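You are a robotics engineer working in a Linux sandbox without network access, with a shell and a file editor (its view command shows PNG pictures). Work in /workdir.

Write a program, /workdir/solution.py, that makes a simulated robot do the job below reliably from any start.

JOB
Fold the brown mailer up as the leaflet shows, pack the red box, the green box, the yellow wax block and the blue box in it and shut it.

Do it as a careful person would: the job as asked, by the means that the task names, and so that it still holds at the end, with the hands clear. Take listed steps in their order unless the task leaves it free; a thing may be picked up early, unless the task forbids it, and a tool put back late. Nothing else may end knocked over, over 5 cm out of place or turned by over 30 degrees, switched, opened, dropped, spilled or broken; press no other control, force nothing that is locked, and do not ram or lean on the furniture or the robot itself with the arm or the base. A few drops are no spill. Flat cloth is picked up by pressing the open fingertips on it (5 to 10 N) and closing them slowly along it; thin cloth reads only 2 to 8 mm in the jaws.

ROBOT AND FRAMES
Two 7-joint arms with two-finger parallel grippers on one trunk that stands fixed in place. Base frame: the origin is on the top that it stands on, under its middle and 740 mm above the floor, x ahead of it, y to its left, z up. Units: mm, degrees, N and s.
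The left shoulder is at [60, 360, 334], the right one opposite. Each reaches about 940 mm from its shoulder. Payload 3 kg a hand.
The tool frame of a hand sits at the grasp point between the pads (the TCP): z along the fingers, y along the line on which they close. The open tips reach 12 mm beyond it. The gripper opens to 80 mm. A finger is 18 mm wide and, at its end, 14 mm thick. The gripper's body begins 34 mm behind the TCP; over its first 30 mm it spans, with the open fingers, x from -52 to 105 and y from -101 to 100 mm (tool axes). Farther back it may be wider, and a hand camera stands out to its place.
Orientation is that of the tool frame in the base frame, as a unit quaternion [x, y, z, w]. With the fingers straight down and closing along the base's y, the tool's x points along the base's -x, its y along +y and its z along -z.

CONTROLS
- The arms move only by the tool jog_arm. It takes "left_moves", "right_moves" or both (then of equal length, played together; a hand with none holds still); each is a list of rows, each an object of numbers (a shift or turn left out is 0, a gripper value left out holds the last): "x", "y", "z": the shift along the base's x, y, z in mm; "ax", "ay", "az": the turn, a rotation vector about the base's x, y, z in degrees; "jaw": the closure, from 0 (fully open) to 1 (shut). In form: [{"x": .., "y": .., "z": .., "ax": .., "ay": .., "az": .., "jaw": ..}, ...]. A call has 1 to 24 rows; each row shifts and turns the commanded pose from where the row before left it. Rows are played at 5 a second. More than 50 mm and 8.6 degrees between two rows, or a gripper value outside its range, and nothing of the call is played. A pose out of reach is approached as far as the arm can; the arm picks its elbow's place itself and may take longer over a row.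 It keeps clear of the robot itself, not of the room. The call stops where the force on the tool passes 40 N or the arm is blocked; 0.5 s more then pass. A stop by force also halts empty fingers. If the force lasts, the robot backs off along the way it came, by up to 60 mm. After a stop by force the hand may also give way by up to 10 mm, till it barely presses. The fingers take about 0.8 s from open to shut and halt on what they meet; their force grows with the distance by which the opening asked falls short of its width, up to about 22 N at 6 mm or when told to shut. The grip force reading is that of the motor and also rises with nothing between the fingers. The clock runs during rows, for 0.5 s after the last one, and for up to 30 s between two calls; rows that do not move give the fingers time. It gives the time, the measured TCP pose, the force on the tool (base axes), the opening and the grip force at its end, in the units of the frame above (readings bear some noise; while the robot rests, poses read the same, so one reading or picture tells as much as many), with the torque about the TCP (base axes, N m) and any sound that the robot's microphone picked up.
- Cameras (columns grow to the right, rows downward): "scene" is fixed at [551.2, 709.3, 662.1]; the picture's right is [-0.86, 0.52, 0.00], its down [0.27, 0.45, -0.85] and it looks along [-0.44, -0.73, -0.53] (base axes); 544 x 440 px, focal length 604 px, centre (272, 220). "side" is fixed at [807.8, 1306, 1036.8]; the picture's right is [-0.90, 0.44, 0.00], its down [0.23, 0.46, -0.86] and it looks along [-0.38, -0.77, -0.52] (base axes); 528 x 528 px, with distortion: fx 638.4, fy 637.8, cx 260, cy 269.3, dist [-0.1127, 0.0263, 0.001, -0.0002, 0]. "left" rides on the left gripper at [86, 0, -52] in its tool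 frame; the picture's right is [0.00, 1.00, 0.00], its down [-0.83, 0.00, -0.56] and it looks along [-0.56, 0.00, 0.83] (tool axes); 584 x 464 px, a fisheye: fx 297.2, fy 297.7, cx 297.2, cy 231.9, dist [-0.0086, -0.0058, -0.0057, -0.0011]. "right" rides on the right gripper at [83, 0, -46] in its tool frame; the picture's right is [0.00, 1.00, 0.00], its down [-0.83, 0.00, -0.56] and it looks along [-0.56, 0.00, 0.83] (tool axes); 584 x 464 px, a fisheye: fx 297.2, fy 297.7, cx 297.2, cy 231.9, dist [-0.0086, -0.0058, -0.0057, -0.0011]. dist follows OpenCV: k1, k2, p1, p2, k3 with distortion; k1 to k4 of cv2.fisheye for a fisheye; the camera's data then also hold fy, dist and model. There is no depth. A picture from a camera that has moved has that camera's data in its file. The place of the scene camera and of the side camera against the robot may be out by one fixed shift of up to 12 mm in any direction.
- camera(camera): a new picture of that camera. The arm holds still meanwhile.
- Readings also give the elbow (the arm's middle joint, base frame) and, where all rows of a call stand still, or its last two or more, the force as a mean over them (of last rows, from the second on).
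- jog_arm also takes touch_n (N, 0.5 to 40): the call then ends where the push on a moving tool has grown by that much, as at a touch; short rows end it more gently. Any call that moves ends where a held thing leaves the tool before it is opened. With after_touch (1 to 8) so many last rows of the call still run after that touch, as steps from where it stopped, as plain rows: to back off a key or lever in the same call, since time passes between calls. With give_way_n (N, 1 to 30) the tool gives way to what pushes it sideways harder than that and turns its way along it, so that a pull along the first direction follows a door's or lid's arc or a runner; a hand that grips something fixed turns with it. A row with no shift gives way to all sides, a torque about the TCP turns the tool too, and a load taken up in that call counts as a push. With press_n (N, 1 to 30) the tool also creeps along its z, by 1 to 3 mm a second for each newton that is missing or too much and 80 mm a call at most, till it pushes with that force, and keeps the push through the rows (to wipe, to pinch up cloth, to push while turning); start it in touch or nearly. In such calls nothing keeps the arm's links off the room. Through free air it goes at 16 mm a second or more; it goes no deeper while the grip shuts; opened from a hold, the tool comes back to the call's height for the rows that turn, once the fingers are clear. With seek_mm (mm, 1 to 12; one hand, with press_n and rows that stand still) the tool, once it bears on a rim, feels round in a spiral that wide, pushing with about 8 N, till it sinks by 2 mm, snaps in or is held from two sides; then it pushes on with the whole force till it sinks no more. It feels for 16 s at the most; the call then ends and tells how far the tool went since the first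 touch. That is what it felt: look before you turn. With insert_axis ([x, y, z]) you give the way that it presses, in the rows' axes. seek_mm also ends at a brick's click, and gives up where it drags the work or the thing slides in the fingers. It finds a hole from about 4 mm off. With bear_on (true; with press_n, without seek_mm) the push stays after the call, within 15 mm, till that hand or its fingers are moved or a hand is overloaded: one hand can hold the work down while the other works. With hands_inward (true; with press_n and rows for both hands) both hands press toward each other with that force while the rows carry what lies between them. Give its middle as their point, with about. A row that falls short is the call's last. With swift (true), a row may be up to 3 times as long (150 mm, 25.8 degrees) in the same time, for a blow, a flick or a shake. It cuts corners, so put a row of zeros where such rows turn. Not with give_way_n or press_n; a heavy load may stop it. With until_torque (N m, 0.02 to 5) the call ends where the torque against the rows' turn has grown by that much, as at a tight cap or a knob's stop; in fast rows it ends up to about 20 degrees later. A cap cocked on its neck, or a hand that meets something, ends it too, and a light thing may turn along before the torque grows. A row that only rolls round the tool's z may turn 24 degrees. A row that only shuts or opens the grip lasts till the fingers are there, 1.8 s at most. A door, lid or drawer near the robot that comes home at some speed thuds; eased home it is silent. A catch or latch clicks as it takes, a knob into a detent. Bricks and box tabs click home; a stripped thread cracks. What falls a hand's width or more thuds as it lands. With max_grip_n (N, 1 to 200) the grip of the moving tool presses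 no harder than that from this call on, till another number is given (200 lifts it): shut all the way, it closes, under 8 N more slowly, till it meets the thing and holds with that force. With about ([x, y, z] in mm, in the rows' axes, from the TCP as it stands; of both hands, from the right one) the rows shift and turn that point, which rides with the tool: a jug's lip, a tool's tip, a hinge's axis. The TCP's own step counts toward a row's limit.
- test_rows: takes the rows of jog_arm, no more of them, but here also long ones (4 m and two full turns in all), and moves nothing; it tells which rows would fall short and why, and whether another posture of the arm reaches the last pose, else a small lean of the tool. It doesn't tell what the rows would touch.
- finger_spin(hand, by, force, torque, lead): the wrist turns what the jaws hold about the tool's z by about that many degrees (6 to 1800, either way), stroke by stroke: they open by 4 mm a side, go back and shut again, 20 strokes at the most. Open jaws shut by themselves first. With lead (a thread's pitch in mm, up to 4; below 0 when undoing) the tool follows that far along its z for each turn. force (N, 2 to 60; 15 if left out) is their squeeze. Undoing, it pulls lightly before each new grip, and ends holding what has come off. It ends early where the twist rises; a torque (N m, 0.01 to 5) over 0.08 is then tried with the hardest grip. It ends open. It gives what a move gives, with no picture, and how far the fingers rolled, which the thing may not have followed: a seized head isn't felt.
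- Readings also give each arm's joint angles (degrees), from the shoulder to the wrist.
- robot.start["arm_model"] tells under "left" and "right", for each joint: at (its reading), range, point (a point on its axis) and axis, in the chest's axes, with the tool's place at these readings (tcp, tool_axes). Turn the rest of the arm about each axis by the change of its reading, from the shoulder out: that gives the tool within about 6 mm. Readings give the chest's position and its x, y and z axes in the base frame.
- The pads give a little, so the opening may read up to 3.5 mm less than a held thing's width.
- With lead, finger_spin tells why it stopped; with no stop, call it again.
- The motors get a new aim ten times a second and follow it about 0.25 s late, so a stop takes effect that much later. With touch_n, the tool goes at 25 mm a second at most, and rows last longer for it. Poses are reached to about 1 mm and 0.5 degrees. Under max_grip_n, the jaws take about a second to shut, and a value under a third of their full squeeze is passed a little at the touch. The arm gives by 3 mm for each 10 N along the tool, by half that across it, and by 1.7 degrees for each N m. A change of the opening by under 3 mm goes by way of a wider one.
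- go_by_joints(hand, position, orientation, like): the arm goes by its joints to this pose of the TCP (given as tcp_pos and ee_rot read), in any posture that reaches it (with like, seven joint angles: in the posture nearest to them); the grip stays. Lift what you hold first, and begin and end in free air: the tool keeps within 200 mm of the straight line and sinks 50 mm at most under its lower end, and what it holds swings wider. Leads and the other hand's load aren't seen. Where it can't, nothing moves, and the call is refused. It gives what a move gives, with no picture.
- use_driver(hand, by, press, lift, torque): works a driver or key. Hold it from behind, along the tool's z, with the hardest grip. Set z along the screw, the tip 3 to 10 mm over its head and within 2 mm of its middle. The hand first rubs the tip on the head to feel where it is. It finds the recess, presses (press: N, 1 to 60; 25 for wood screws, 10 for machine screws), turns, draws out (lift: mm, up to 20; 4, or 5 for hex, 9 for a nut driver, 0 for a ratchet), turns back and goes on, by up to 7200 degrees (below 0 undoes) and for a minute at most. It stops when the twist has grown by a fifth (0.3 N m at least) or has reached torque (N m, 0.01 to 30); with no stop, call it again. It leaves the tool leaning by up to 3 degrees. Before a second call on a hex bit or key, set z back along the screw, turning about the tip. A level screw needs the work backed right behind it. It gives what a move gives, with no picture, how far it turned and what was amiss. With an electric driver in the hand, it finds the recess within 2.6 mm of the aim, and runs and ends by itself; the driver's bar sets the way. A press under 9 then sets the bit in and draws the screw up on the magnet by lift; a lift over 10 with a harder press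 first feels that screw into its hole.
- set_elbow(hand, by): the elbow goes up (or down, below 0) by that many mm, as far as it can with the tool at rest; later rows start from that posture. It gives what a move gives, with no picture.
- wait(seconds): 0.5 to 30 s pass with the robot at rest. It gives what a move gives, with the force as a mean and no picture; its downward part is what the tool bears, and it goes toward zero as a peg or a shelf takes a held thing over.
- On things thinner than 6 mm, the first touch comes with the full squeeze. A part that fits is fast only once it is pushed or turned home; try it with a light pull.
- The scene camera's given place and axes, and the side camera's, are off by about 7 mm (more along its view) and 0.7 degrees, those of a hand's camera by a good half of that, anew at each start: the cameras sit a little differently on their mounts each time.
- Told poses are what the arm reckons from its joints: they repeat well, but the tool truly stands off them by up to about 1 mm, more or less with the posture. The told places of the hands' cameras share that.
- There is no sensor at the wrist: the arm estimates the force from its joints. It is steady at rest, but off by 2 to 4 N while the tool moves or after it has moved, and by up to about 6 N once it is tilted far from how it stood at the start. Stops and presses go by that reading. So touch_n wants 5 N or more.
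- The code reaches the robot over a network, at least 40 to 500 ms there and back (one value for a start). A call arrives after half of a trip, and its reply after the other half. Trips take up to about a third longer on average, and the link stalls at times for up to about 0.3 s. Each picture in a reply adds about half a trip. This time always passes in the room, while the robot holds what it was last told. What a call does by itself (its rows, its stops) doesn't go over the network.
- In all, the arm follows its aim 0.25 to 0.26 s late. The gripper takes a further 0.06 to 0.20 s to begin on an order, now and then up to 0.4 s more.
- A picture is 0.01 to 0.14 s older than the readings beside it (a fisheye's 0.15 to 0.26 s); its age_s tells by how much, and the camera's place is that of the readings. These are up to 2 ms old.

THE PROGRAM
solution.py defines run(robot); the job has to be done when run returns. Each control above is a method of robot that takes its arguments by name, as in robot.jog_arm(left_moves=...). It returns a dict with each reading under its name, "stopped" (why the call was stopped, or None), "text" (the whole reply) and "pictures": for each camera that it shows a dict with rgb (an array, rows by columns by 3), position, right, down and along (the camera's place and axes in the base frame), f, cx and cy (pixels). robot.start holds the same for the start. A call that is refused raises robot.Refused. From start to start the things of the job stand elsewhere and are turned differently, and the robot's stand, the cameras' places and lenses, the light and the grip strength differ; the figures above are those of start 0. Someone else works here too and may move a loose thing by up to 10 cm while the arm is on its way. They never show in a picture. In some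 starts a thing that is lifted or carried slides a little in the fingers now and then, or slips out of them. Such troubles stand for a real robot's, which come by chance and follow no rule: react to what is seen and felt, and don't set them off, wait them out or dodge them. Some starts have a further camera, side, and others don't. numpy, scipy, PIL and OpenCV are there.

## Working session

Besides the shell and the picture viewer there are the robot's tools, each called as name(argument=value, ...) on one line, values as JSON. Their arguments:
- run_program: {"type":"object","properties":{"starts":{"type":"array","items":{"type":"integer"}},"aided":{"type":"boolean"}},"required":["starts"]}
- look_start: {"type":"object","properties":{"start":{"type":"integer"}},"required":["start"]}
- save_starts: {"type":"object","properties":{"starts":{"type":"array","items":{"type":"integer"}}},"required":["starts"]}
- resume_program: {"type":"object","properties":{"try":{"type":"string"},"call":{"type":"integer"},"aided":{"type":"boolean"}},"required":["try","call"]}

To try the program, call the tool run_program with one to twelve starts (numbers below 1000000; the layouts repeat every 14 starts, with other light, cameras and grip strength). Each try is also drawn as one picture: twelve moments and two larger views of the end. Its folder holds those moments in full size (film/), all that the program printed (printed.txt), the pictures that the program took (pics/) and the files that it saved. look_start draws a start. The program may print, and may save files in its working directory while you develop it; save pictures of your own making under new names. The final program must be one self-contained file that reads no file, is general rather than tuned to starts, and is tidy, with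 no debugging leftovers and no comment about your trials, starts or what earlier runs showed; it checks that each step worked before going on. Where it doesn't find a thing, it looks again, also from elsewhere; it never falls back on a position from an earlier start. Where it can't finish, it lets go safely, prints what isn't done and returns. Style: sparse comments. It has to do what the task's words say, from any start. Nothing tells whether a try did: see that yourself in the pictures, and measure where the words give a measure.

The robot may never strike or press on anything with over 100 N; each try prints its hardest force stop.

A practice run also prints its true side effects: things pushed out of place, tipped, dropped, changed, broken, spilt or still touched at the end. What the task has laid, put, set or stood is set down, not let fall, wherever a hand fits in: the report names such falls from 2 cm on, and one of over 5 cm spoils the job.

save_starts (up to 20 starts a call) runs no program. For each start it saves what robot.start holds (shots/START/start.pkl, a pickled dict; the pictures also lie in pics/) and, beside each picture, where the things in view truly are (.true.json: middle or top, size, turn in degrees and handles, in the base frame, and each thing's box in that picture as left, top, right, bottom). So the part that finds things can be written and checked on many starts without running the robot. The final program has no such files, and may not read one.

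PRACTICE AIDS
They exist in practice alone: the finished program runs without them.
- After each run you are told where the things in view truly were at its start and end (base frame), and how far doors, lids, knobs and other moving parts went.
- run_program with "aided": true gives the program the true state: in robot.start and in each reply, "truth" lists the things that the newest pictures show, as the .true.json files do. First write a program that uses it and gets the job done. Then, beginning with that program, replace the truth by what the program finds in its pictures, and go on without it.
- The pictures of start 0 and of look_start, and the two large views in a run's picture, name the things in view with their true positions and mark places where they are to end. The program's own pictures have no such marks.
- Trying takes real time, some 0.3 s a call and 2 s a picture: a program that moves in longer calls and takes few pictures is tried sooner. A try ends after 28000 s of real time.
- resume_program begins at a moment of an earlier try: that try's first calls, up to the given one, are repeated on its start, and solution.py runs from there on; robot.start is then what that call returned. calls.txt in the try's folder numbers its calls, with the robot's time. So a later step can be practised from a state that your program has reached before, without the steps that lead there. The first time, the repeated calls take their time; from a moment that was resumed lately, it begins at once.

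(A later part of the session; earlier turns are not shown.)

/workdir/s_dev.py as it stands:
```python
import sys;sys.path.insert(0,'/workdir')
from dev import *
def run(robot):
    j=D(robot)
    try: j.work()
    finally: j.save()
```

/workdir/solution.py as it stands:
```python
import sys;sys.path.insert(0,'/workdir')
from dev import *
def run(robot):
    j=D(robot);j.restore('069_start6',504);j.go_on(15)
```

```bash
cd /workdir && cp s_dev.py solution.py && cat sight.py && cat model.py
```

```text
from model import *


# ---------------------------------------------------------------- seeing

WAYS = 12


class View:
    """A hand camera's picture, with its edges by direction and the parts of it that the robot hides."""

    def __init__(self, picture, mount, balls):
        self.picture, self.mount, self.rgb = picture, mount, picture["rgb"]
        self.size = vec(*self.rgb.shape[1::-1])
        self.focal, self.centre = vec(picture["f"], picture.get("fy", picture["f"])), vec(picture["cx"], picture["cy"])
        self.angles = np.linspace(0, 1.25, 200)
        if picture.get("model") == "fisheye":
            self.radii = self.angles * np.polyval([*picture["dist"][::-1], 1], self.angles ** 2)
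        else:
            self.radii = np.tan(self.angles)
        self.mounted()
        self.find_edges()
        columns, rows = np.meshgrid(*(np.arange(2, n + 2, 4) for n in self.size))
        c, r = balls[0] - self.eye, balls[1] + 5
        c, r = (a[np.linalg.norm(c, axis=1) > r + 25] for a in (c, r))
        rays = self.rays(np.stack([columns, rows], -1))
        along = rays.astype(np.float32) @ c.T.astype(np.float32)
        hit = along > np.sqrt((c ** 2).sum(1) - r ** 2)
        self.depth = np.where(hit, along - r / 2, 1e4).min(-1) * (rays @ self.axes[:, 2] > cos(58))
        self.depth[[0, -1]] = self.depth[:, [0, -1]] = 0

    def mounted(self):
        """Applies the mount's error: a shift and a turn in the camera's own axes."""
        axes = np.array([self.picture[k] for k in ("right", "down", "along")]).T
        self.eye = self.picture["position"] + axes @ self.mount[:3]
        self.axes = axes @ Rot.from_rotvec(self.mount[3:], degrees=True).as_matrix()

    def find_edges(self):
        shade = np.log(cv2.GaussianBlur(self.rgb.astype(np.float32), (0, 0), 0.7) + 25)
        gx, gy = (cv2.Sobel(shade, -1, *d, scale=1 / 8) for d in ((1, 0), (0, 1)))
        slopes = []
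        for a in np.arange(WAYS) * 180 / WAYS:
            x, y = np.meshgrid(np.arange(-5, 6), np.arange(-5, 6))
            line = np.exp(-((x * cos(a) + y * sin(a)) / 0.6) ** 2 - ((y * cos(a) - x * sin(a)) / 3.5) ** 2)
            slope = cv2.filter2D(gx * float(cos(a)) + gy * float(sin(a)), -1, line / line.sum())
            slopes.append(np.sqrt((slope ** 2).mean(-1)))
        self.slopes = np.array(slopes)
        self.sure = self.slopes ** 2 / (self.slopes ** 2 + 0.022 ** 2) * (self.slopes / (self.slopes.max(0) + 1e-6)) ** 3
        self.blurred = {}

    def evidence(self, blur):
        if blur not in self.blurred:
            self.blurred[blur] = np.array([cv2.GaussianBlur(s, (0, 0), blur) - cv2.GaussianBlur(s, (0, 0), 2 * blur + 4)
                                           for s in self.sure]) * (0.8 + blur / 2)
        return self.blurred[blur]

    def project(self, points):
        p = (points - self.eye) @ self.axes
        r = np.hypot(p[..., 0], p[..., 1]) + 1e-9
        scale = np.interp(np.arctan2(r, p[..., 2]), self.angles, self.radii, right=9) / r
        return self.centre + self.focal * p[..., :2] * scale[..., None]

    def rays(self, pixels):
        p = (pixels - self.centre) / self.focal
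        angle = np.interp(np.linalg.norm(p, axis=-1), self.radii, self.angles)[..., None]
        return np.concatenate([unit(p) * np.sin(angle), np.cos(angle)], -1) @ self.axes.T

    def cells(self, pixels):
        column, row = np.moveaxis(np.clip(pixels + 0.5, 0, self.size - 1).astype(int), -1, 0)
        return row, column

    def shows(self, points):
        row, column = self.cells(self.project(points))
        return np.linalg.norm(points - self.eye, axis=-1) < self.depth[row // 4, column // 4]

    def lines(self, points, tangents):
        """Pixels, normals, direction classes and weights of short pieces of edge."""
        pixels = self.project(points)
        along = self.project(points + tangents) - pixels
        normals = unit(along[..., ::-1] * (1, -1))
        way = np.round(np.arctan2(normals[..., 1], normals[..., 0]) * WAYS / np.pi).astype(int) % WAYS
        return pixels, normals, way, np.minimum(np.linalg.norm(along, axis=-1), 1) * self.shows(points)

    def match(self, points, tangents, blur):
        """For each piece of edge, how well the picture bears it out, and its weight."""
        pixels, _, way, weight = self.lines(points, tangents)
        return self.evidence(blur)[(way, *self.cells(pixels))], weight

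    def snap(self, points, tangents, span):
        """The nearest strong edge across each piece: its pixel, normal and weight."""
        pixels, normals, way, weight = self.lines(points, tangents)
        offsets = np.arange(-2 * span - 1, 2 * span + 1.1, 0.5)
        x, y = np.moveaxis(pixels[:, None] + offsets[:, None] * normals[:, None], -1, 0)
        y = np.clip(y, 2, self.size[1] - 3) + way[:, None] * self.size[1]
        slope = cv2.remap(np.concatenate(self.slopes), x.astype(np.float32), y.astype(np.float32), cv2.INTER_CUBIC)
        left, middle, right = slope[:, :-2], slope[:, 1:-1], slope[:, 2:]
        merit = ((middle > left) & (middle >= right)) * middle ** 2 / (middle ** 2 + 0.025 ** 2)
        merit = merit * np.exp(-0.5 * (offsets[1:-1] / span) ** 2)
        best = np.arange(len(points)), merit.argmax(1)
        offset = offsets[1:-1][best[1]] + 0.25 * (right - left)[best] / np.maximum((2 * middle - left - right)[best], 1e-4)
        return pixels + np.clip(offset, offsets[0], offsets[-1])[:, None] * normals, normals, weight * merit[best]

    @cached_property
    def colours(self):
        """Masks by colour, judged against the bench's wood."""
        r, g, b = np.moveaxis(np.log(cv2.GaussianBlur(self.rgb.astype(np.float32), (0, 0), 1) + 6), -1, 0)
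        bench = np.mgrid[-60:300:8, -420:280:8, 0:1].reshape(3, -1).T
        wood = self.cells(self.project(bench[self.shows(bench)]))
        red, yellow, bright = (c - (np.median(c[wood]) if len(wood[0]) > 50 else np.median(c)) for c in (r - g, g - b, g))
        return {"red": (red > 0.22) & (yellow < 0.1), "green": (red < -0.3) & (yellow > -0.36),
                "blue": (yellow < -0.65) & (red > -0.9), "yellow": (yellow > 0.27) & (np.abs(red) < 0.2),
                "white": (yellow < -0.17) & (np.abs(red + 0.12) < 0.15) & (bright > 0.2)}

    def coloured(self, colour, points):
        return self.colours[colour][self.cells(self.project(points))] & self.shows(points)


def blank_edges():
    """Short pieces of the blank's cuts, creases and slots: panel, point, tangent, and the cut face's normal."""
    rings, pieces = [np.array(panel[3], np.float32) for panel in PANELS.values()], []
    for k, (name, ring) in enumerate(zip(PANELS, rings)):
        for a, b in zip(ring, np.roll(ring, -1, 0)):
            n, t = max(1, round(np.linalg.norm(b - a) / 9)), unit(b - a)
            out = vec(t[1], -t[0])
            for p in a + np.outer((np.arange(n) + 0.5) / n, b - a):
                if name == "front" and abs(p[0]) < 12 and out[1] < 0:
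                    continue
                if not any(cv2.pointPolygonTest(other, tuple(p + 0.7 * out), False) > 0 for other in rings):
                    pieces += [(k, *p, w, *t, 0, *out, 0) for w in (CARD / 2, -CARD / 2)]
                    continue
                pieces.append((k, *p, -CARD / 2, *t, 0, 0, 0, 0))
                if name[0] != "rim":
                    pieces.append((k, *(p - 2 * out), CARD / 2, *t, 0, 0, 0, 0))
    pieces += [(0, s * u, e * v, CARD / 2, 0, 1, 0, 0, 0, 0)
               for s in (1, -1) for e in (1, -1) for u in (94.5, 99) for v in (24, 30, 37, 43)]
    pieces = np.array(pieces)
    return pieces[:, 0].astype(int), pieces[:, 1:4], pieces[:, 4:7], pieces[:, 7:]


EDGE_PANEL, EDGE_POINT, EDGE_TANGENT, EDGE_CUT = blank_edges()
PANEL_MAP = np.full((460, 500), -1, np.int32)
for k, panel in enumerate(PANELS.values()):
    cv2.fillPoly(PANEL_MAP, [np.round(np.add(panel[3], (250, 140))).astype(np.int32)], k)


def edges(box, eye=None):
    """The mailer's pieces of edge as points and tangents, and which of them it doesn't hide from the eye."""
    R, t = map(np.array, zip(*box.frames().values()))
    points, tangents = (np.einsum("nij,nj->ni", R[EDGE_PANEL], a) for a in (EDGE_POINT, EDGE_TANGENT))
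    points += t[EDGE_PANEL]
    if eye is None:
        return points, tangents, None
    eyes, ends = (eye - t)[:, None] @ R, (points - t[:, None]) @ R
    sight = unit(eyes[EDGE_PANEL, 0] - EDGE_POINT)
    facing = (sight[:, 2] * EDGE_POINT[:, 2] > 0) | ((sight * EDGE_CUT).sum(1) > 0.3)
    f = eyes[..., 2] / (eyes[..., 2] - ends[..., 2] + 1e-9)
    u, v = np.moveaxis(np.clip((eyes + f[..., None] * (ends - eyes))[..., :2] + (250.5, 140.5), 0, (499, 459)).astype(int), -1, 0)
    panels = np.arange(len(R))[:, None]
    hidden = ((PANEL_MAP[v, u] == panels) & (panels != EDGE_PANEL) & (f > 0) & (f < 1)).any(0)
    return points, tangents, facing & ~hidden


def score(box, views, blur):
    total = 0.0
    for view in views:
        points, tangents, seen = edges(box, view.eye)
        match, weight = view.match(points[seen], tangents[seen], blur)
        total += (match - 0.1) @ weight
    return total


def support(box, views, panels=PANELS):
    """How much of these panels' edges should show, and the share of that which does."""
    found, due = 0.0, 1e-6
    for view in views:
        points, tangents, seen = edges(box, view.eye)
        seen &= np.array([name in panels for name in PANELS])[EDGE_PANEL]
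        match, weight = view.match(points[seen], tangents[seen], 1)
        found, due = found + (match > 0.1) @ weight, due + weight.sum()
    return due, found / due


def refine(box, views, spans=(4, 3, 2, 1.5, 1, 1), loose=4.0, mounts=()):
    """Draws the mailer's place and bends, and the given camera mounts, onto the pictures' edges."""
    names = list(PANELS)[1:]
    start = np.r_[box.place, [box.angles[name] for name in names], np.zeros(6 * len(mounts))]
    spread = np.r_[20, 20, 8, [loose] * len(names), [2.5, 2.5, 6, 0.35, 0.35, 0.35] * len(mounts)]
    x = np.concatenate([start[:3 + len(names)], *mounts])

    def built(x):
        for mount, values in zip(mounts, x[3 + len(names):].reshape(-1, 6)):
            mount[:] = values
        for view in views if mounts else ():
            view.mounted()
        return Mailer(*x[:3], zip(names, x[3:]))

    def misses(x):
        points = edges(built(x))[0]
        return np.concatenate([((view.project(points[seen]) - pixels) * normals).sum(1) * np.sqrt(weight) / 2
                               for view, seen, pixels, normals, weight in marks] + [(x - start) / spread])

    for span in spans:
        marks = []
        for view in views:
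            points, tangents, seen = edges(built(x), view.eye)
            seen &= view.shows(points)
            if seen.any():
                marks.append((view, seen, *view.snap(points[seen], tangents[seen], span)))
        miss = misses(x)
        J = np.array([misses(x + step) - miss for step in 0.01 * np.eye(len(x))]).T / 0.01
        x = x - np.linalg.solve(J.T @ J, J.T @ miss)
    return built(x)


def search(box, views, reach, swing):
    """The likeliest places of the mailer within so many mm and degrees of this one."""
    shifts = np.array([(x, y, 0) for x in np.arange(-reach, reach + 1, 7.0) for y in np.arange(-reach, reach + 1, 7.0)])
    found = []
    for a in np.arange(-swing, swing + 1, 3.0):
        total = 0
        for view in views:
            points, tangents, seen = edges(box.put(box.place + (0, 0, a)), view.eye)
            seen = np.flatnonzero(seen & EDGE_CUT.any(1))[::3]
            match, weight = view.match(points[seen] + shifts[:, None], tangents[seen], 3)
            total = total + (match * weight).sum(1)
        found.append((total.max(), box.place + shifts[total.argmax()] + (0, 0, a)))
    return [box.put(place) for _, place in sorted(found, key=lambda option: -option[0])[:4]]


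def scan(box, views, ranges):
    """The best of all combinations of these bends."""
    return max((box.bent(dict(zip(ranges, values))) for values in itertools.product(*ranges.values())),
               key=lambda option: score(option, views, 2))


def recognise(guess, views, doubts=(), reach=35, swing=12):
    """The mailer as the pictures show it, or None if they don't bear any likely state out."""
    box = max((refine(option, views) for option in search(guess, views, reach, swing)), key=lambda option: score(option, views, 1))
    due, share = support(box, views)
    return box if due > 40 and share > 0.5 else None


class Block:
    """A box that lies level."""

    def __init__(self, size, middle, yaw):
        self.size, self.middle, self.yaw = vec(*size), vec(*middle), yaw

    def outline(self, eye):
        """Points and tangents of the edges that face the eye, points on its top, and points just beside it."""
        R, half, axes = turn(2, self.yaw), self.size / 2, np.eye(3)
        eye, pieces, beside = (eye - self.middle) @ R, [], []
        for i, j, k in ((0, 1, 2), (1, 0, 2), (2, 0, 1)):
            for a, b in itertools.product((1, -1), repeat=2):
                line = np.outer(np.arange(4 - half[i], half[i] - 2, 6), axes[i]) + half * (a * axes[j] + b * axes[k])
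                facing = int(a * eye[j] > half[j]) + int(b * eye[k] > half[k])
                pieces += [(*p, *axes[i]) for p in line if facing]
                beside += [p + 7 * a * axes[j] for p in line if facing == 1 and k == 2]
        top = [half * (x, y, 1) for x in np.linspace(-0.9, 0.9, 9) for y in (-0.85, -0.3, 0.3, 0.85)]
        points, top, beside = (self.middle + np.array(a)[:, :3] @ R.T for a in (pieces, top, beside))
        return points, np.array(pieces)[:, 3:] @ R.T, top, beside

    def fit(self, view, colour, shifts=np.zeros((1, 3)), blur=1):
        """How well the picture's edges and colours bear it out at each of the shifts."""
        points, tangents, top, beside = self.outline(view.eye)
        match, weight = view.match(points + shifts[:, None], tangents, blur)
        merit = (match * weight).sum(1) / (weight.sum(1) + 0.15 * len(points))
        if colour:
            merit += (view.coloured(colour, top + shifts[:, None]).mean(1)
                      - 2 * view.coloured(colour, beside + shifts[:, None]).mean(1)) / 2
        return merit

    def refined(self, view):
        x = start = np.r_[self.middle, self.yaw]
        for span in (3, 2, 1.5, 1, 1):
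            points, tangents = Block(self.size, x[:3], x[3]).outline(view.eye)[:2]
            pixels, normals, weight = view.snap(points, tangents, span)
            moves = [0, *np.eye(3), np.radians(np.cross(UP, points - x[:3]))]
            miss, *J = (((view.project(points + move) - pixels) * normals).sum(1) * np.sqrt(weight) / 2 for move in moves)
            prior = 1 / vec(20, 20, 2, 10)
            J, miss = np.r_[(J - miss).T, np.diag(prior)], np.r_[miss, prior * (x - start)]
            x = x - np.linalg.solve(J.T @ J, J.T @ miss)
        return Block(self.size, x[:3], x[3])


def best_block(view, guesses, reach, colour=None):
    """The block that fits best within reach of the guesses, turned any way, and how well it fits."""
    shifts, found = np.mgrid[-reach:reach:4.0, -reach:reach:4.0, 0:1].reshape(3, -1).T, []
    for (size, middle), yaw in itertools.product(guesses, range(0, 180, 6)):
        merit = Block(size, middle, yaw).fit(view, colour, shifts, 2)
        found.append((merit.max(), Block(size, middle + shifts[merit.argmax()], yaw)))
    blocks = [block.refined(view) for _, block in sorted(found, key=lambda option: -option[0])[:6]]
    return max(((block.fit(view, colour)[0], block) for block in blocks), key=lambda option: option[0])


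def find_good(view, name):
    """The thing of that name, lying flat or on its long side on the board or the bench, if it shows."""
    colour, (length, width, height), found = name.split()[0], GOODS[name], [(0.4, None)]
    mask = view.colours[colour] & (cv2.resize(view.depth, view.rgb.shape[1::-1], interpolation=cv2.INTER_NEAREST) > 1e3)
    mask = cv2.morphologyEx(mask.astype(np.uint8), cv2.MORPH_CLOSE, np.ones((5, 5)))
    for contour in cv2.findContours(cv2.morphologyEx(mask, cv2.MORPH_OPEN, np.ones((3, 3))), cv2.RETR_EXTERNAL, cv2.CHAIN_APPROX_SIMPLE)[0]:
        rays = view.rays(cv2.convexHull(contour)[:, 0].astype(float))
        if rays[:, 2].max() > -0.35:
            continue
        ring = view.eye + rays * (20 - view.eye[2]) / rays[:, 2:]
        (x, y), sides, _ = cv2.minAreaRect(ring[:, :2].astype(np.float32))
        if 0.3 < np.prod(sides) / (length * width) < 3 and abs(y) < 340:
            guesses = [(size, vec(x, y, z + size[2] / 2)) for size in ((length, width, height), (length, height, width))
                       for z in (0, BOARD[2])]
            found.append(best_block(view, guesses, 20, colour))
    return max(found, key=lambda option: option[0])


def survey_leaflet(views):
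    """Finds the foot of the leaflet, if that stands ahead."""
    points = np.moveaxis(np.mgrid[250:520:2, -450:300:2, 0:1][..., 0], 0, -1)
    white = np.any([view.coloured("white", points) for view in views], 0).astype(np.uint8)
    Bench.edge = 700.0
    for contour in cv2.findContours(cv2.morphologyEx(white, cv2.MORPH_CLOSE, np.ones((5, 5))), cv2.RETR_EXTERNAL, cv2.CHAIN_APPROX_SIMPLE)[0]:
        ring = points[tuple(cv2.approxPolyDP(cv2.convexHull(contour), 3, True)[:, 0, ::-1].T)]
        for a, b in zip(ring, np.roll(ring, -1, 0)):
            x, y, _ = (a + b) / 2
            if abs(b[1] - a[1]) > 330 and np.cross(b - a, ring.mean(0) - a)[2] * (b[1] - a[1]) < 0:
                Bench.leaflet = x, y, np.degrees(np.arctan((a[0] - b[0]) / (b[1] - a[1])))
                return True
    return False


def survey_edge(views):
    """Finds the bench's edge ahead, in pictures taken from over the bench."""
    points = np.moveaxis(np.mgrid[260:380:1.0, -450:60:6, 0:1][..., 0], 0, -1)
    merit = sum(np.multiply(*view.match(points, vec(0, 1, 0), 1)).sum(1) for view in views)
    if merit.max() < 60:
        raise Failed("neither the leaflet nor the bench's edge is seen ahead")
    Bench.edge = points[merit.argmax(), 0, 0]


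def survey_board(view, goods):
    """Finds the edge of the board under the goods."""
    middles = [block.middle for block in goods.values() if block]
    if middles:
        merit, board = best_block(view, [(BOARD, vec(*np.median(middles, 0)[:2], BOARD[2] / 2))], 60)
        if merit > 0.2 and abs(wrap(board.yaw, 180)) < 30:
            yaw = wrap(board.yaw, 180)
            (x, y, _), slope = board.middle + turn(2, yaw) @ (board.size * FLIP / 2), np.tan(np.radians(yaw))
            Bench.board = y - slope * x, slope, x + 8
from core import *


# ---------------------------------------------------------------- the mailer

# The blank in its own frame: u across, v toward the lid, z up; sides are +1 and -1.
# Each panel has its parent, a point on its crease, the way it points and its outline.
CARD = 3.0
HALF_U, HALF_V = 102.5, 63.5
GOODS = {"red box": (105, 36, 20), "green box": (66, 34, 20), "yellow wax block": (60, 35, 18), "blue box": (52, 30, 18)}
BOARD = (300, 150, 12)
FEET = np.array([b for c in TRUNK[:3] for b in beads(*c)]
                + [(60, -360, z, r) for z, r in ((10, 95), (50, 90), (90, 80), (130, 72), (170, 70), (230, 75))])


def symmetric(half):
    return half + [(-u, v) for u, v in half[::-1]]


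PANELS = {
    "floor": (None, (0, 0), (0, 1), symmetric([(102.5, -63.5), (102.5, 63.5)])),
    "front": ("floor", (0, -63.5), (0, -1), symmetric([(99.5, -126), (99.5, -63.5)])),
    "back": ("floor", (0, 63.5), (0, 1), symmetric([(99.5, 63.5), (99.5, 126.5)])),
    "lid": ("back", (0, 126.5), (0, 1), symmetric([(92, 126.5), (92, 250)])),
    "tuck": ("lid", (0, 250), (0, 1), symmetric([(87, 250), (87, 287), (81, 301), (67, 307)]))}
for s in (1, -1):
    for name, parent, u0, outline in [
            ("front ear", "front", 99.5, [(99.5, -124), (134, -122), (159.5, -109), (159.5, -67), (99.5, -67)]),
            ("back ear", "back", 99.5, [(99.5, 67), (159.5, 67), (159.5, 109), (134, 122), (99.5, 124)]),
            ("outer", "floor", 102.5, [(102.5, -64.5), (166, -64.5), (166, 64.5), (102.5, 64.5)]),
            ("rim", ("outer", s), 166, [(166, -61), (173, -61), (173, 61), (166, 61)]),
            ("inner", ("rim", s), 173, [(173, -61), (234.5, -58), (234.5, 58), (173, 61)]),
            ("wing", "lid", 92, [(92, 128), (104, 131), (118, 139), (129, 152), (140, 172), (146, 190),
                                 (146, 224), (92, 242)])]:
        PANELS[name, s] = (parent, (s * u0, 0), (s, 0), [(s * u, v) for u, v in outline[::s]])


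class Mailer:
    def __init__(self, x, y, yaw, angles=()):
        self.place = vec(x, y, yaw)
        self.angles = {**dict.fromkeys(PANELS, 0.0), **dict(angles)}

    def at(self, *p):
        return vec(*self.place[:2], 0) + turn(2, self.place[2]) @ vec(*p)

    def local(self, p):
        return (p - vec(*self.place[:2], 0)) @ turn(2, self.place[2])

    def path(self, path):
        return [(self.at(*p), turn(2, self.place[2]) @ R, g) for p, R, g in path]

    def frames(self):
        """For each panel, the turn and shift that take the flat blank's points to it."""
        out = {None: (turn(2, self.place[2]), vec(*self.place[:2], CARD / 2))}
        for name, (parent, crease, (du, dv), _) in PANELS.items():
            R, t = out[parent]
            fold = turn(0, dv * self.angles[name]) if dv else turn(1, -du * self.angles[name])
            c = vec(*crease, 0)
            out[name] = R @ fold, t + R @ (c - fold @ c)
        return out

    def point(self, panel, u, v):
        R, t = self.frames()[panel]
        return t + R @ vec(u, v, 0)

    def cloud(self, names=PANELS):
        frames = self.frames()
        return np.concatenate([GRIDS[n] @ frames[n][0].T + frames[n][1] for n in names])

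    def put(self, place):
        return Mailer(*place, self.angles)

    def bent(self, angles):
        return Mailer(*self.place, {**self.angles, **angles})

    def slope(self):
        return self.angles["back"] + self.angles["lid"]

    def chord(self):
        """The slope of the line from the back wall's foot to the end of the tuck flap."""
        _, v, z = self.local(self.point("tuck", 0, 307))
        return np.degrees(np.arctan2(z - CARD / 2, v - HALF_V))

    def room(self):
        """How far the card is from what it may not touch; flat card slides under the robot's feet."""
        points = self.cloud()
        standing = points[points[:, 2] > 6]
        room = min(Bench.room(points).min(), Bench.edge - 25 - points[:, 0].mean())
        if len(standing):
            room = min(room, gap_between(standing, np.full(len(standing), 5), FEET[:, :3], FEET[:, 3]))
        return room

    def way(self, goal, handle):
        """Places that lead to the goal, smoothly shifted to where the card and the hand on it have room."""
        steps = int(max(abs(goal[2] - self.place[2]) / 10, np.linalg.norm(goal[:2] - self.place[:2]) / 35)) + 1
        line, shifts = np.linspace(self.place, goal, steps + 1), np.mgrid[-72:73:12, -48:49:12, 0:1].reshape(3, -1).T
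        jumps = ((shifts[:, None] - shifts) ** 2).sum(-1) / 40
        still = len(shifts) // 2
        totals = [1e9 * (np.arange(len(shifts)) != still)]
        for place in line[1:-1]:
            wanting = [(16 - box.room(), (185 - box.at(*handle)[0]) / 3) for box in map(self.put, place + shifts)]
            totals.append((totals[-1] + jumps).min(1) + (np.maximum(wanting, 0) ** 2).sum(1) + jumps[still] / 20)
        chosen = [still]
        for total in totals[:0:-1]:
            chosen.append((total + jumps[chosen[-1]]).argmin())
        return list(line[1:] + shifts[chosen[::-1]])


def grid(outline, step=8.0):
    ring = np.array(outline, np.float32)
    us, vs = (np.linspace(a, b, int((b - a) / step) + 2) for a, b in zip(ring.min(0), ring.max(0)))
    return np.array([(u, v, 0) for u in us for v in vs
                     if cv2.pointPolygonTest(ring, (float(u), float(v)), True) > -1])


GRIDS = {name: grid(panel[3]) for name, panel in PANELS.items()}
```

run_program(starts=[2,6,4,12], aided=true)

```text
start 2: the program ran to its end; ended at 1007 s after 621 calls; force stops 4, the hardest at 45 N; side effects: none; picture: runs/070_start2/film.png
truly, at the start (base frame, mm): brown mailer middle [174.0, -150.0, 2.0], turned 71.0 degrees; red box middle [69.0, 198.0, 22.0], turned 80.0 degrees; brown mailer inside top [170.0, -148.0, 3.0], turned 71.0 degrees; green box middle [2.0, 210.0, 22.0], turned 80.0 degrees; yellow wax block middle [199.0, 175.0, 21.0], turned 80.0 degrees; blue box middle [135.0, 187.0, 21.0], turned 80.0 degrees; brown mailer right front ear middle [305.0, -59.0, 2.0], turned to -0.0 degrees (shut 90.0, open 0.0); brown mailer front wall middle [264.0, -181.0, 2.0], turned to 0.0 degrees (shut 90.0, open 0.0);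 brown mailer right wall top middle [230.0, 11.0, 2.0], turned to 0.0 degrees (shut 90.0, open 0.0); brown mailer right inner wall middle [241.0, 43.0, 2.0], turned to 0.0 degrees (shut 90.0, open 0.0); brown mailer right outer wall middle [218.0, -22.0, 2.0], turned to 0.0 degrees (shut 90.0, open 0.0)
truly, at the end (base frame, mm): brown mailer middle [77.0, -117.0, 2.0], turned -115.0 degrees; red box middle [111.0, -55.0, 13.0], turned -26.0 degrees; order board middle [106.0, 192.0, 6.0], turned 80.0 degrees
truly, parts that move: brown mailer right front ear turns from 90 (shut) to 0 (open) degrees: -0 at the start, -22.3 to 141.4 on the way, 89.5 at the end; brown mailer front wall turns from 90 (shut) to 0 (open) degrees: 0 at the start, 0 to 144.4 on the way, 85.8 at the end; brown mailer right wall top turns from 90 (shut) to 0 (open) degrees: 0 at the start, 0 to 98.1 on the way, 92.1 at the end; brown mailer right inner wall turns from 90 (shut) to 0 (open) degrees: 0 at the start, 0 to 119.3 on the way, 91.3 at the end; brown mailer right outer wall turns from 90 (shut) to 0 (open) degrees: 0 at the start, -0.4 to 90.4 on the way, 89.5 at the end; brown mailer left front ear turns from 90 (shut) to 0 (open) degrees: -0 at the start, -21.1 to 142.5 on the way, 89.5 at the end; brown mailer left outer wall turns from 90 (shut) to 0 (open) degrees: 0 at the start, 0 to 90.7 on the way, 89.5 at the end; brown mailer back wall turns from 90 (shut) to 0 (open) degrees: -0 at the start, -0 to 137.5 on the way, 84.8 at the end
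While packing the yellow wax block, the right arm stopped (right hand): the held thing left the tool; the commanded pose is now the measured one; trying again.
While leading the wings in, the arms stopped in row 8 (right hand): the force on the tool passed its limit at 45 N (the readings are from after the stop); the commanded pose is now the measured one; trying again.
While leading the wings in, the left arm stopped (left hand): the force on the tool passed its limit at 44 N (the readings are from after the stop); the commanded pose is now the measured one; trying again.
While leading the wings in, the left arm stopped (left hand): the force on the tool passed its limit at 45 N (the readings are from after the stop); the commanded pose is now the measured one; trying again.
Stopped: the left arm finds no free way. Not done: leading the wings in, shutting the lid.

start 6: the program ran to its end; ended at 891 s after 459 calls; force stops 8, the hardest at 54 N; side effects: none; picture: runs/070_start6/film.png
truly, at the start (base frame, mm): brown mailer middle [192.0, -155.0, 2.0], turned 100.0 degrees; red box middle [73.0, 173.0, 22.0], turned 96.0 degrees; brown mailer inside top [188.0, -156.0, 3.0], turned 100.0 degrees; green box middle [6.0, 166.0, 22.0], turned 96.0 degrees; yellow wax block middle [204.0, 187.0, 21.0], turned 96.0 degrees; blue box middle [140.0, 181.0, 21.0], turned 96.0 degrees
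truly, at the end (base frame, mm): brown mailer middle [291.0, -96.0, 2.0], turned 96.0 degrees; red box middle [73.0, 173.0, 22.0], turned 96.0 degrees; brown mailer inside top [287.0, -96.0, 3.0], turned 96.0 degrees; green box middle [6.0, 166.0, 22.0], turned 96.0 degrees; yellow wax block middle [204.0, 187.0, 21.0], turned 96.0 degrees; blue box middle [140.0, 181.0, 21.0], turned 96.0 degrees; brown mailer right lid wing middle [178.0, 7.0, 123.0], turned to 13.3 degrees (shut 90.0, open 0.0); brown mailer left lid wing middle [199.0, -222.0, 121.0], turned to 1.1 degrees (shut 90.0, open 0.0); brown mailer tuck flap middle [155.0, -111.0, 204.0], turned to -7.9 degrees (shut 90.0, open 0.0); brown mailer left inner wall middle [305.0, -218.0, 65.0], turned to 68.9 degrees (shut 90.0, open 0.0); brown mailer lid middle [186.0, -108.0, 120.0], turned to 2.1 degrees (shut 90.0, open 0.0); brown mailer left wall top middle [307.0, -245.0, 48.0], turned to 40.7 degrees (shut 90.0, open 0.0); brown mailer left back ear middle [254.0, -212.0, 39.0], turned to 66.5 degrees (shut 90.0, open 0.0); brown mailer left front ear middle [340.0, -194.0, 34.0], turned to 83.2 degrees (shut 90.0, open 0.0); brown mailer left outer wall middle [305.0, -222.0, 23.0], turned to 42.7 degrees (shut 90.0, open 0.0); brown mailer right inner wall middle [272.0, 78.0, 72.0], turned to 0.7 degrees (shut 90.0, open 0.0)
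truly, parts that move: brown mailer left front ear turns from 90 (shut) to 0 (open) degrees: -0 at the start, -19.1 to 142.8 on the way, 83.2 at the end; brown mailer front wall turns from 90 (shut) to 0 (open) degrees: 0 at the start, 0 to 143.4 on the way, 85.3 at the end; brown mailer left outer wall turns from 90 (shut) to 0 (open) degrees: 0 at the start, 0 to 90.8 on the way, 42.7 at the end; brown mailer left wall top turns from 90 (shut) to 0 (open) degrees: 0 at the start, 0 to 82.7 on the way, 40.7 at the end; brown mailer left inner wall turns from 90 (shut) to 0 (open) degrees: 0 at the start, 0 to 120.3 on the way, 68.9 at the end; brown mailer right front ear turns from 90 (shut) to 0 (open) degrees: -0 at the start, -19.6 to 141.5 on the way, 82.3 at the end; brown mailer right outer wall turns from 90 (shut) to 0 (open) degrees: 0 at the start, -0.2 to 89.4 on the way, 43.2 at the end; brown mailer back wall turns from 90 (shut) to 0 (open) degrees: -0 at the start, -0 to 121.3 on the way, 64.7 at the end
While rolling a side wall in, the tabs didn't click; trying again.
While rolling a side wall in, the right arm stopped in row 6 (right hand): the force on the tool passed its limit at 49 N (the readings are from after the stop); the commanded pose is now the measured one; trying again.
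While rolling a side wall in, the right arm stopped in row 8 (right hand): the force on the tool passed its limit at 51 N (the readings are from after the stop); the commanded pose is now the measured one; trying again.
Stopped: the right arm stopped in row 7 (right hand): the force on the tool passed its limit at 51 N (the readings are from after the stop); the commanded pose is now the measured one. Not done: rolling a side wall in, turning the mailer for packing, packing the red box, packing the green box, packing the yellow wax block, packing the blue box, bending the wings, bending the tuck flap, leading the wings in, shutting the lid.

start 4: the program ran to its end; ended at 1026 s after 697 calls; force stops 4, the hardest at 40 N; side effects: none; picture: runs/070_start4/film.png
truly, at the start (base frame, mm): brown mailer middle [50.0, 169.0, 2.0], turned -84.0 degrees; red box middle [141.0, -206.0, 22.0], turned -87.0 degrees; brown mailer inside top [54.0, 170.0, 3.0], turned -84.0 degrees; green box middle [209.0, -203.0, 22.0], turned -87.0 degrees; yellow wax block middle [10.0, -212.0, 21.0], turned -87.0 degrees; blue box middle [74.0, -209.0, 21.0], turned -87.0 degrees; mailer leaflet middle [522.0, 81.0, 133.0], turned -79.0 degrees; yellow cloth middle [338.0, -612.0, 13.0], its own corners [[389.0, -664.0, 5.0], [432.0, -559.0, 1.0], [262.0, -519.0, 1.0], [246.0, -716.0, 1.0]], 40% lying open; teal t-shirt middle [426.0, -388.0, 35.0], its own corners (two of the hem, then the upper outer ends) [[431.0, -307.0, 2.0], [449.0, -383.0, 1.0], [328.0, -404.0, 1.0], [499.0, -327.0, 3.0]], the middle of its top edge [374.0, -480.0, 2.0], 17% lying open; red towel middle [125.0, -609.0, 19.0], its own corners [[29.0, -660.0, 18.0], [54.0,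 -528.0, 3.0], [64.0, -531.0, 18.0], [149.0, -681.0, 41.0]], 29% lying open; brown mailer right lid wing middle [252.0, 75.0, 2.0], turned to 0.0 degrees (shut 90.0, open 0.0); brown mailer tuck flap middle [329.0, 199.0, 2.0], turned to -0.0 degrees (shut 90.0, open 0.0)
truly, at the end (base frame, mm): brown mailer middle [225.0, 125.0, 2.0], turned 102.0 degrees; red box middle [141.0, -206.0, 22.0], turned -87.0 degrees; brown mailer inside top [221.0, 124.0, 3.0], turned 102.0 degrees; green box middle [209.0, -203.0, 22.0], turned -87.0 degrees; yellow wax block middle [10.0, -212.0, 21.0], turned -87.0 degrees; blue box middle [74.0, -209.0, 21.0], turned -87.0 degrees; brown mailer tuck flap middle [84.0, 96.0, 201.0], turned to 1.3 degrees (shut 90.0, open 0.0); brown mailer lid middle [121.0, 103.0, 119.0], turned to -10.1 degrees (shut 90.0, open 0.0); brown mailer left lid wing middle [144.0, -10.0, 120.0], turned to 0.1 degrees (shut 90.0, open 0.0); brown mailer right lid wing middle [96.0, 216.0, 120.0], turned to 0.1 degrees (shut 90.0, open 0.0); brown mailer back wall middle [154.0, 110.0, 32.0], turned to 75.2 degrees (shut 90.0, open 0.0); brown mailer left back ear middle [181.0, -16.0, 31.0], turned to -0.9 degrees (shut 90.0, open 0.0); brown mailer right back ear middle [128.0, 236.0, 31.0], turned to -0.8 degrees (shut 90.0, open 0.0); brown mailer left outer wall middle [253.0, -7.0, 2.0], turned to 0.0 degrees (shut 90.0, open 0.0); brown mailer left wall top middle [260.0, -41.0, 2.0], turned to 0.1 degrees (shut 90.0, open 0.0); brown mailer front wall middle [318.0, 145.0, 2.0], turned to 0.4 degrees (shut 90.0, open 0.0)
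truly, parts that move: brown mailer right lid wing turns from 90 (shut) to 0 (open) degrees: 0 at the start, 0 to 0.1 on the way, 0.1 at the end; brown mailer tuck flap turns from 90 (shut) to 0 (open) degrees: -0 at the start, -0.7 to 6.5 on the way, 1.3 at the end; brown mailer lid turns from 90 (shut) to 0 (open) degrees: 0 at the start, -40.2 to 31.5 on the way, -10.1 at the end; brown mailer left lid wing turns from 90 (shut) to 0 (open) degrees: 0 at the start, 0 to 0.1 on the way, 0.1 at the end; brown mailer back wall turns from 90 (shut) to 0 (open) degrees: -0 at the start, -0 to 135.3 on the way, 75.2 at the end; brown mailer right back ear turns from 90 (shut) to 0 (open) degrees: 0 at the start, -1.9 to 0.1 on the way, -0.8 at the end; brown mailer left back ear turns from 90 (shut) to 0 (open) degrees: 0 at the start, -1.3 to 0.1 on the way, -0.9 at the end; brown mailer right outer wall turns from 90 (shut) to 0 (open) degrees: 0 at the start, 0 to 0.2 on the way, 0.1 at the end
While raising the front wall, the mailer doesn't slide into place; trying again.
While raising the front wall, the mailer doesn't slide into place; trying again.
While raising the front wall, the mailer doesn't slide into place; trying again.
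Stopped: the mailer doesn't slide into place. Not done: raising the front wall, folding a pair of ears in, raising a side wall, rolling a side wall in, turning the mailer for packing, packing the red box, packing the green box, packing the yellow wax block, packing the blue box, bending the wings, bending the tuck flap, leading the wings in, shutting the lid.

start 12: the program ran to its end; ended at 943 s after 699 calls; force stops 2, the hardest at 40 N; side effects: mailer right dust is still touched; picture: runs/070_start12/film.png
truly, at the start (base frame, mm): brown mailer middle [42.0, 193.0, 2.0], turned -92.0 degrees; red box middle [151.0, -174.0, 22.0], turned -81.0 degrees; brown mailer inside top [46.0, 193.0, 3.0], turned -92.0 degrees; green box middle [218.0, -163.0, 22.0], turned -81.0 degrees; yellow wax block middle [21.0, -195.0, 21.0], turned -81.0 degrees; blue box middle [85.0, -184.0, 21.0], turned -81.0 degrees; mailer leaflet middle [506.0, 105.0, 133.0], turned -105.0 degrees; teal t-shirt middle [426.0, -388.0, 35.0], its own corners (two of the hem, then the upper outer ends) [[431.0, -307.0, 2.0], [449.0, -383.0, 1.0], [328.0, -404.0, 1.0], [499.0, -327.0, 3.0]], the middle of its top edge [374.0, -480.0, 2.0], 17% lying open; brown mailer tuck flap middle [322.0, 183.0, 2.0], turned to -0.0 degrees (shut 90.0, open 0.0); yellow cloth middle [338.0, -612.0, 13.0], its own corners [[389.0, -664.0, 5.0], [432.0, -559.0, 1.0], [262.0, -519.0, 1.0], [246.0, -716.0, 1.0]], 40% lying open
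truly, at the end (base frame, mm): brown mailer middle [264.0, 160.0, 2.0], turned 90.0 degrees; red box middle [151.0, -174.0, 22.0], turned -81.0 degrees; brown mailer inside top [260.0, 160.0, 3.0], turned 90.0 degrees; green box middle [218.0, -163.0, 22.0], turned -81.0 degrees; yellow wax block middle [21.0, -195.0, 21.0], turned -81.0 degrees; blue box middle [85.0, -184.0, 21.0], turned -81.0 degrees; brown mailer tuck flap middle [127.0, 160.0, 204.0], turned to 1.4 degrees (shut 90.0, open 0.0); brown mailer lid middle [156.0, 160.0, 119.0], turned to 3.0 degrees (shut 90.0, open 0.0); brown mailer left lid wing middle [156.0, 44.0, 120.0], turned to 0.0 degrees (shut 90.0, open 0.0); brown mailer right lid wing middle [155.0, 275.0, 120.0], turned to 1.2 degrees (shut 90.0, open 0.0); brown mailer back wall middle [188.0, 160.0, 31.0], turned to 67.7 degrees (shut 90.0, open 0.0); brown mailer left back ear middle [189.0, 31.0, 30.0], turned to 0.0 degrees (shut 90.0, open 0.0); brown mailer right back ear middle [188.0, 288.0, 30.0], turned to 0.0 degrees (shut 90.0, open 0.0); brown mailer left outer wall middle [265.0, 25.0, 2.0], turned to 0.1 degrees (shut 90.0, open 0.0); brown mailer left wall top middle [265.0, -10.0, 2.0], turned to 0.0 degrees (shut 90.0, open 0.0); brown mailer front wall middle [359.0, 161.0, 2.0], turned to 0.3 degrees (shut 90.0, open 0.0)
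truly, parts that move: brown mailer tuck flap turns from 90 (shut) to 0 (open) degrees: -0 at the start, -1.8 to 4.6 on the way, 1.4 at the end; brown mailer right lid wing turns from 90 (shut) to 0 (open) degrees: 0 at the start, 0 to 1.3 on the way, 1.2 at the end; brown mailer lid turns from 90 (shut) to 0 (open) degrees: 0 at the start, -21.6 to 38.3 on the way, 3 at the end; brown mailer left lid wing turns from 90 (shut) to 0 (open) degrees: 0 at the start, 0 to 0.1 on the way, 0 at the end; brown mailer back wall turns from 90 (shut) to 0 (open) degrees: -0 at the start, -0 to 118.3 on the way, 67.7 at the end; brown mailer right back ear turns from 90 (shut) to 0 (open) degrees: 0 at the start, 0 to 0.1 on the way, 0 at the end; brown mailer left back ear turns from 90 (shut) to 0 (open) degrees: 0 at the start, 0 to 0.1 on the way, 0 at the end; brown mailer right outer wall turns from 90 (shut) to 0 (open) degrees: 0 at the start, 0 to 0.2 on the way, 0 at the end
While raising the front wall, the mailer doesn't slide into place; trying again.
While raising the front wall, the mailer doesn't slide into place; trying again.
While raising the front wall, the mailer doesn't slide into place; trying again.
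Stopped: the mailer doesn't slide into place. Not done: raising the front wall, folding a pair of ears in, raising a side wall, rolling a side wall in, turning the mailer for packing, packing the red box, packing the green box, packing the yellow wax block, packing the blue box, bending the wings, bending the tuck flap, leading the wings in, shutting the lid.
```

```bash
cd /workdir && cat n.sh; cut -c1-260 runs/070_start2/notes.txt | awk '/== turning/{f=1} f'
```

```text
grep -v "^    good" /workdir/runs/$1/notes.txt | tr -s ' ' | sed 's/np.float64//g; s/out of reach, approached as far as the arm can//' | cut -c1-170
== turning the mailer for packing 343
#350 t619 pinch/steer/bring [ 267. -117.   87.]  
#358 t634 unpinch/steer/bring/turn_round [237. -43. -80.]  
== packing the red box 362
    good red box [ 69. 198.  22.] [-266.5 -123.6   22. ] 80.0 0
#378 t665 approach/pack [237. -43. -80.]  
    good red box [228.  -1.  13.] [-42.9  -1.6  13. ] 10.0 0
== packing the green box 386
    good green box [  2. 210.  22.] [-290.  -187.5   22. ] 80.0 0
#401 t695 approach/pack [241. -41. -80.]  lid=-2
    good green box [236. -14.  13.] [-27.5  -0.2  13. ] 10.0 0
== packing the yellow wax block 409
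    good yellow wax block [199. 175.  21.] [-220.    -3.9   21. ] 80.0 0
  ! 419 go_by_joints ['heard: thud', 'stopped (right hand): the held thing left the tool']
WITHDRAW the right arm stopped (right hand): the held thing left the tool; the commanded pose is now the measured one
#431 t739 find_mailer [241. -41. -80.]  
    good yellow wax block [122.  92.  17.] [-151.6  -94.1   17. ] 111.0 13
    good yellow wax block [122.  92.  17.] [-151.6  -94.1   17. ] 111.0 13
#455 t773 approach/pack [241. -41. -80.]  
    good yellow wax block [251. -51.  12.] [11.6  8.1 12. ] 10.0 0
== packing the blue box 463
    good blue box [135. 187.  21.] [-242.9  -64.8   21. ] 80.0 0
#478 t800 approach/pack [241. -41. -80.]  
    good blue box [252. -87.  12.] [47.2  2.8 12. ] 10.0 0
== bending the wings 486
#495 t824 approach/bend_wings [241. -41. -80.]  
#501 t829 approach/bend_wings [241. -41. -80.]  
#505 t843   held [242. -41. -80.]  wing+=100
       N [ 83.6  29.1 159.3] err [-0.3 -0.4 -0.1] F [ 0.4 -1.6 -1.4] q [-10 -41  72 165  56  44  11] gap 2.6
       F [-142.5   78.3  154.6] err [-0.5  0.8  0.2] F [0.8 2.3 0.7] q [ 22 -17  27 167  37  30 -64] gap 2.6
#509 t855   held [243. -41. -80.]  wing+=52 wing-=100
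       N [122.5  39.6 158.3] err [ 0.   0.2 -0.2] F [ 0.8 -1.2 -2.7] q [ -4 -31  55 170  54  37 -46] gap 2.6
       F [-83.4  29.6 159.2] err [ 0.1  0.2 -0.2] F [1.2 1.2 0.2] q [ -3 -26  71 160  35  35  56] gap 2.6
#515 t861 check_wings/bend_wings [241. -41. -81.]  wing-=53
== bending the tuck flap 515
#523 t871 approach/bend_tuck [241. -41. -81.]  
#527 t883   held [241. -39. -81.]  lid=-7 tuck=58
       N [ -1.2  62.5 215.8] err [0.  1.3 4.1] F [ 1.9 -3.8  9.7] q [ 46 -17  13 161 -85  30  36] gap 2.6
#532 t887 bend_tuck [241. -39. -81.]  lid=-4 tuck=29
#539 t893 approach/bend_tuck [241. -39. -81.]  
#542 t906   held [242. -39. -81.]  tuck=103
       N [ -0.7 -13.8 129.9] err [-0.5  0.6  0.9] F [-0.9 -0.7  2.1] q [ 49  -7  11 165 -60  17  18] gap 0.0
#547 t911 bend_tuck [242. -39. -81.]  tuck=60
== leading the wings in 547
#554 t917 approach/wings_in [242. -39. -81.]  
#560 t923 approach/wings_in [242. -39. -81.]  
  ! 562 jog_arm ['stopped in row 8 (right hand): force at 45 N']
WITHDRAW the arms stopped in row 8 (right hand): the force on the tool passed its limit at 45 N (the readings are from after the stop); the commanded pose is now the measured one
#574 t945 find_mailer [269. -36. -80.]  lid=19 tuck=64 wing+=69 wing-=67
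  ! 580 go_by_joints ['stopped (left hand): force at 44 N']
WITHDRAW the left arm stopped (left hand): the force on the tool passed its limit at 44 N (the readings are from after the stop); the commanded pose is now the measured one
#593 t969 find_mailer [168. -89. -89.]  lid=24 rim+=88 inner+=91 wing+=57 rim-=88 inner-=91 wing-=57
  ! 599 go_by_joints ['stopped (left hand): force at 45 N']
WITHDRAW the left arm stopped (left hand): the force on the tool passed its limit at 45 N (the readings are from after the stop); the commanded pose is now the measured one
#612 t993 find_mailer [  77. -117. -115.]  rim+=92 rim-=92 inner-=87
WITHDRAW None
```

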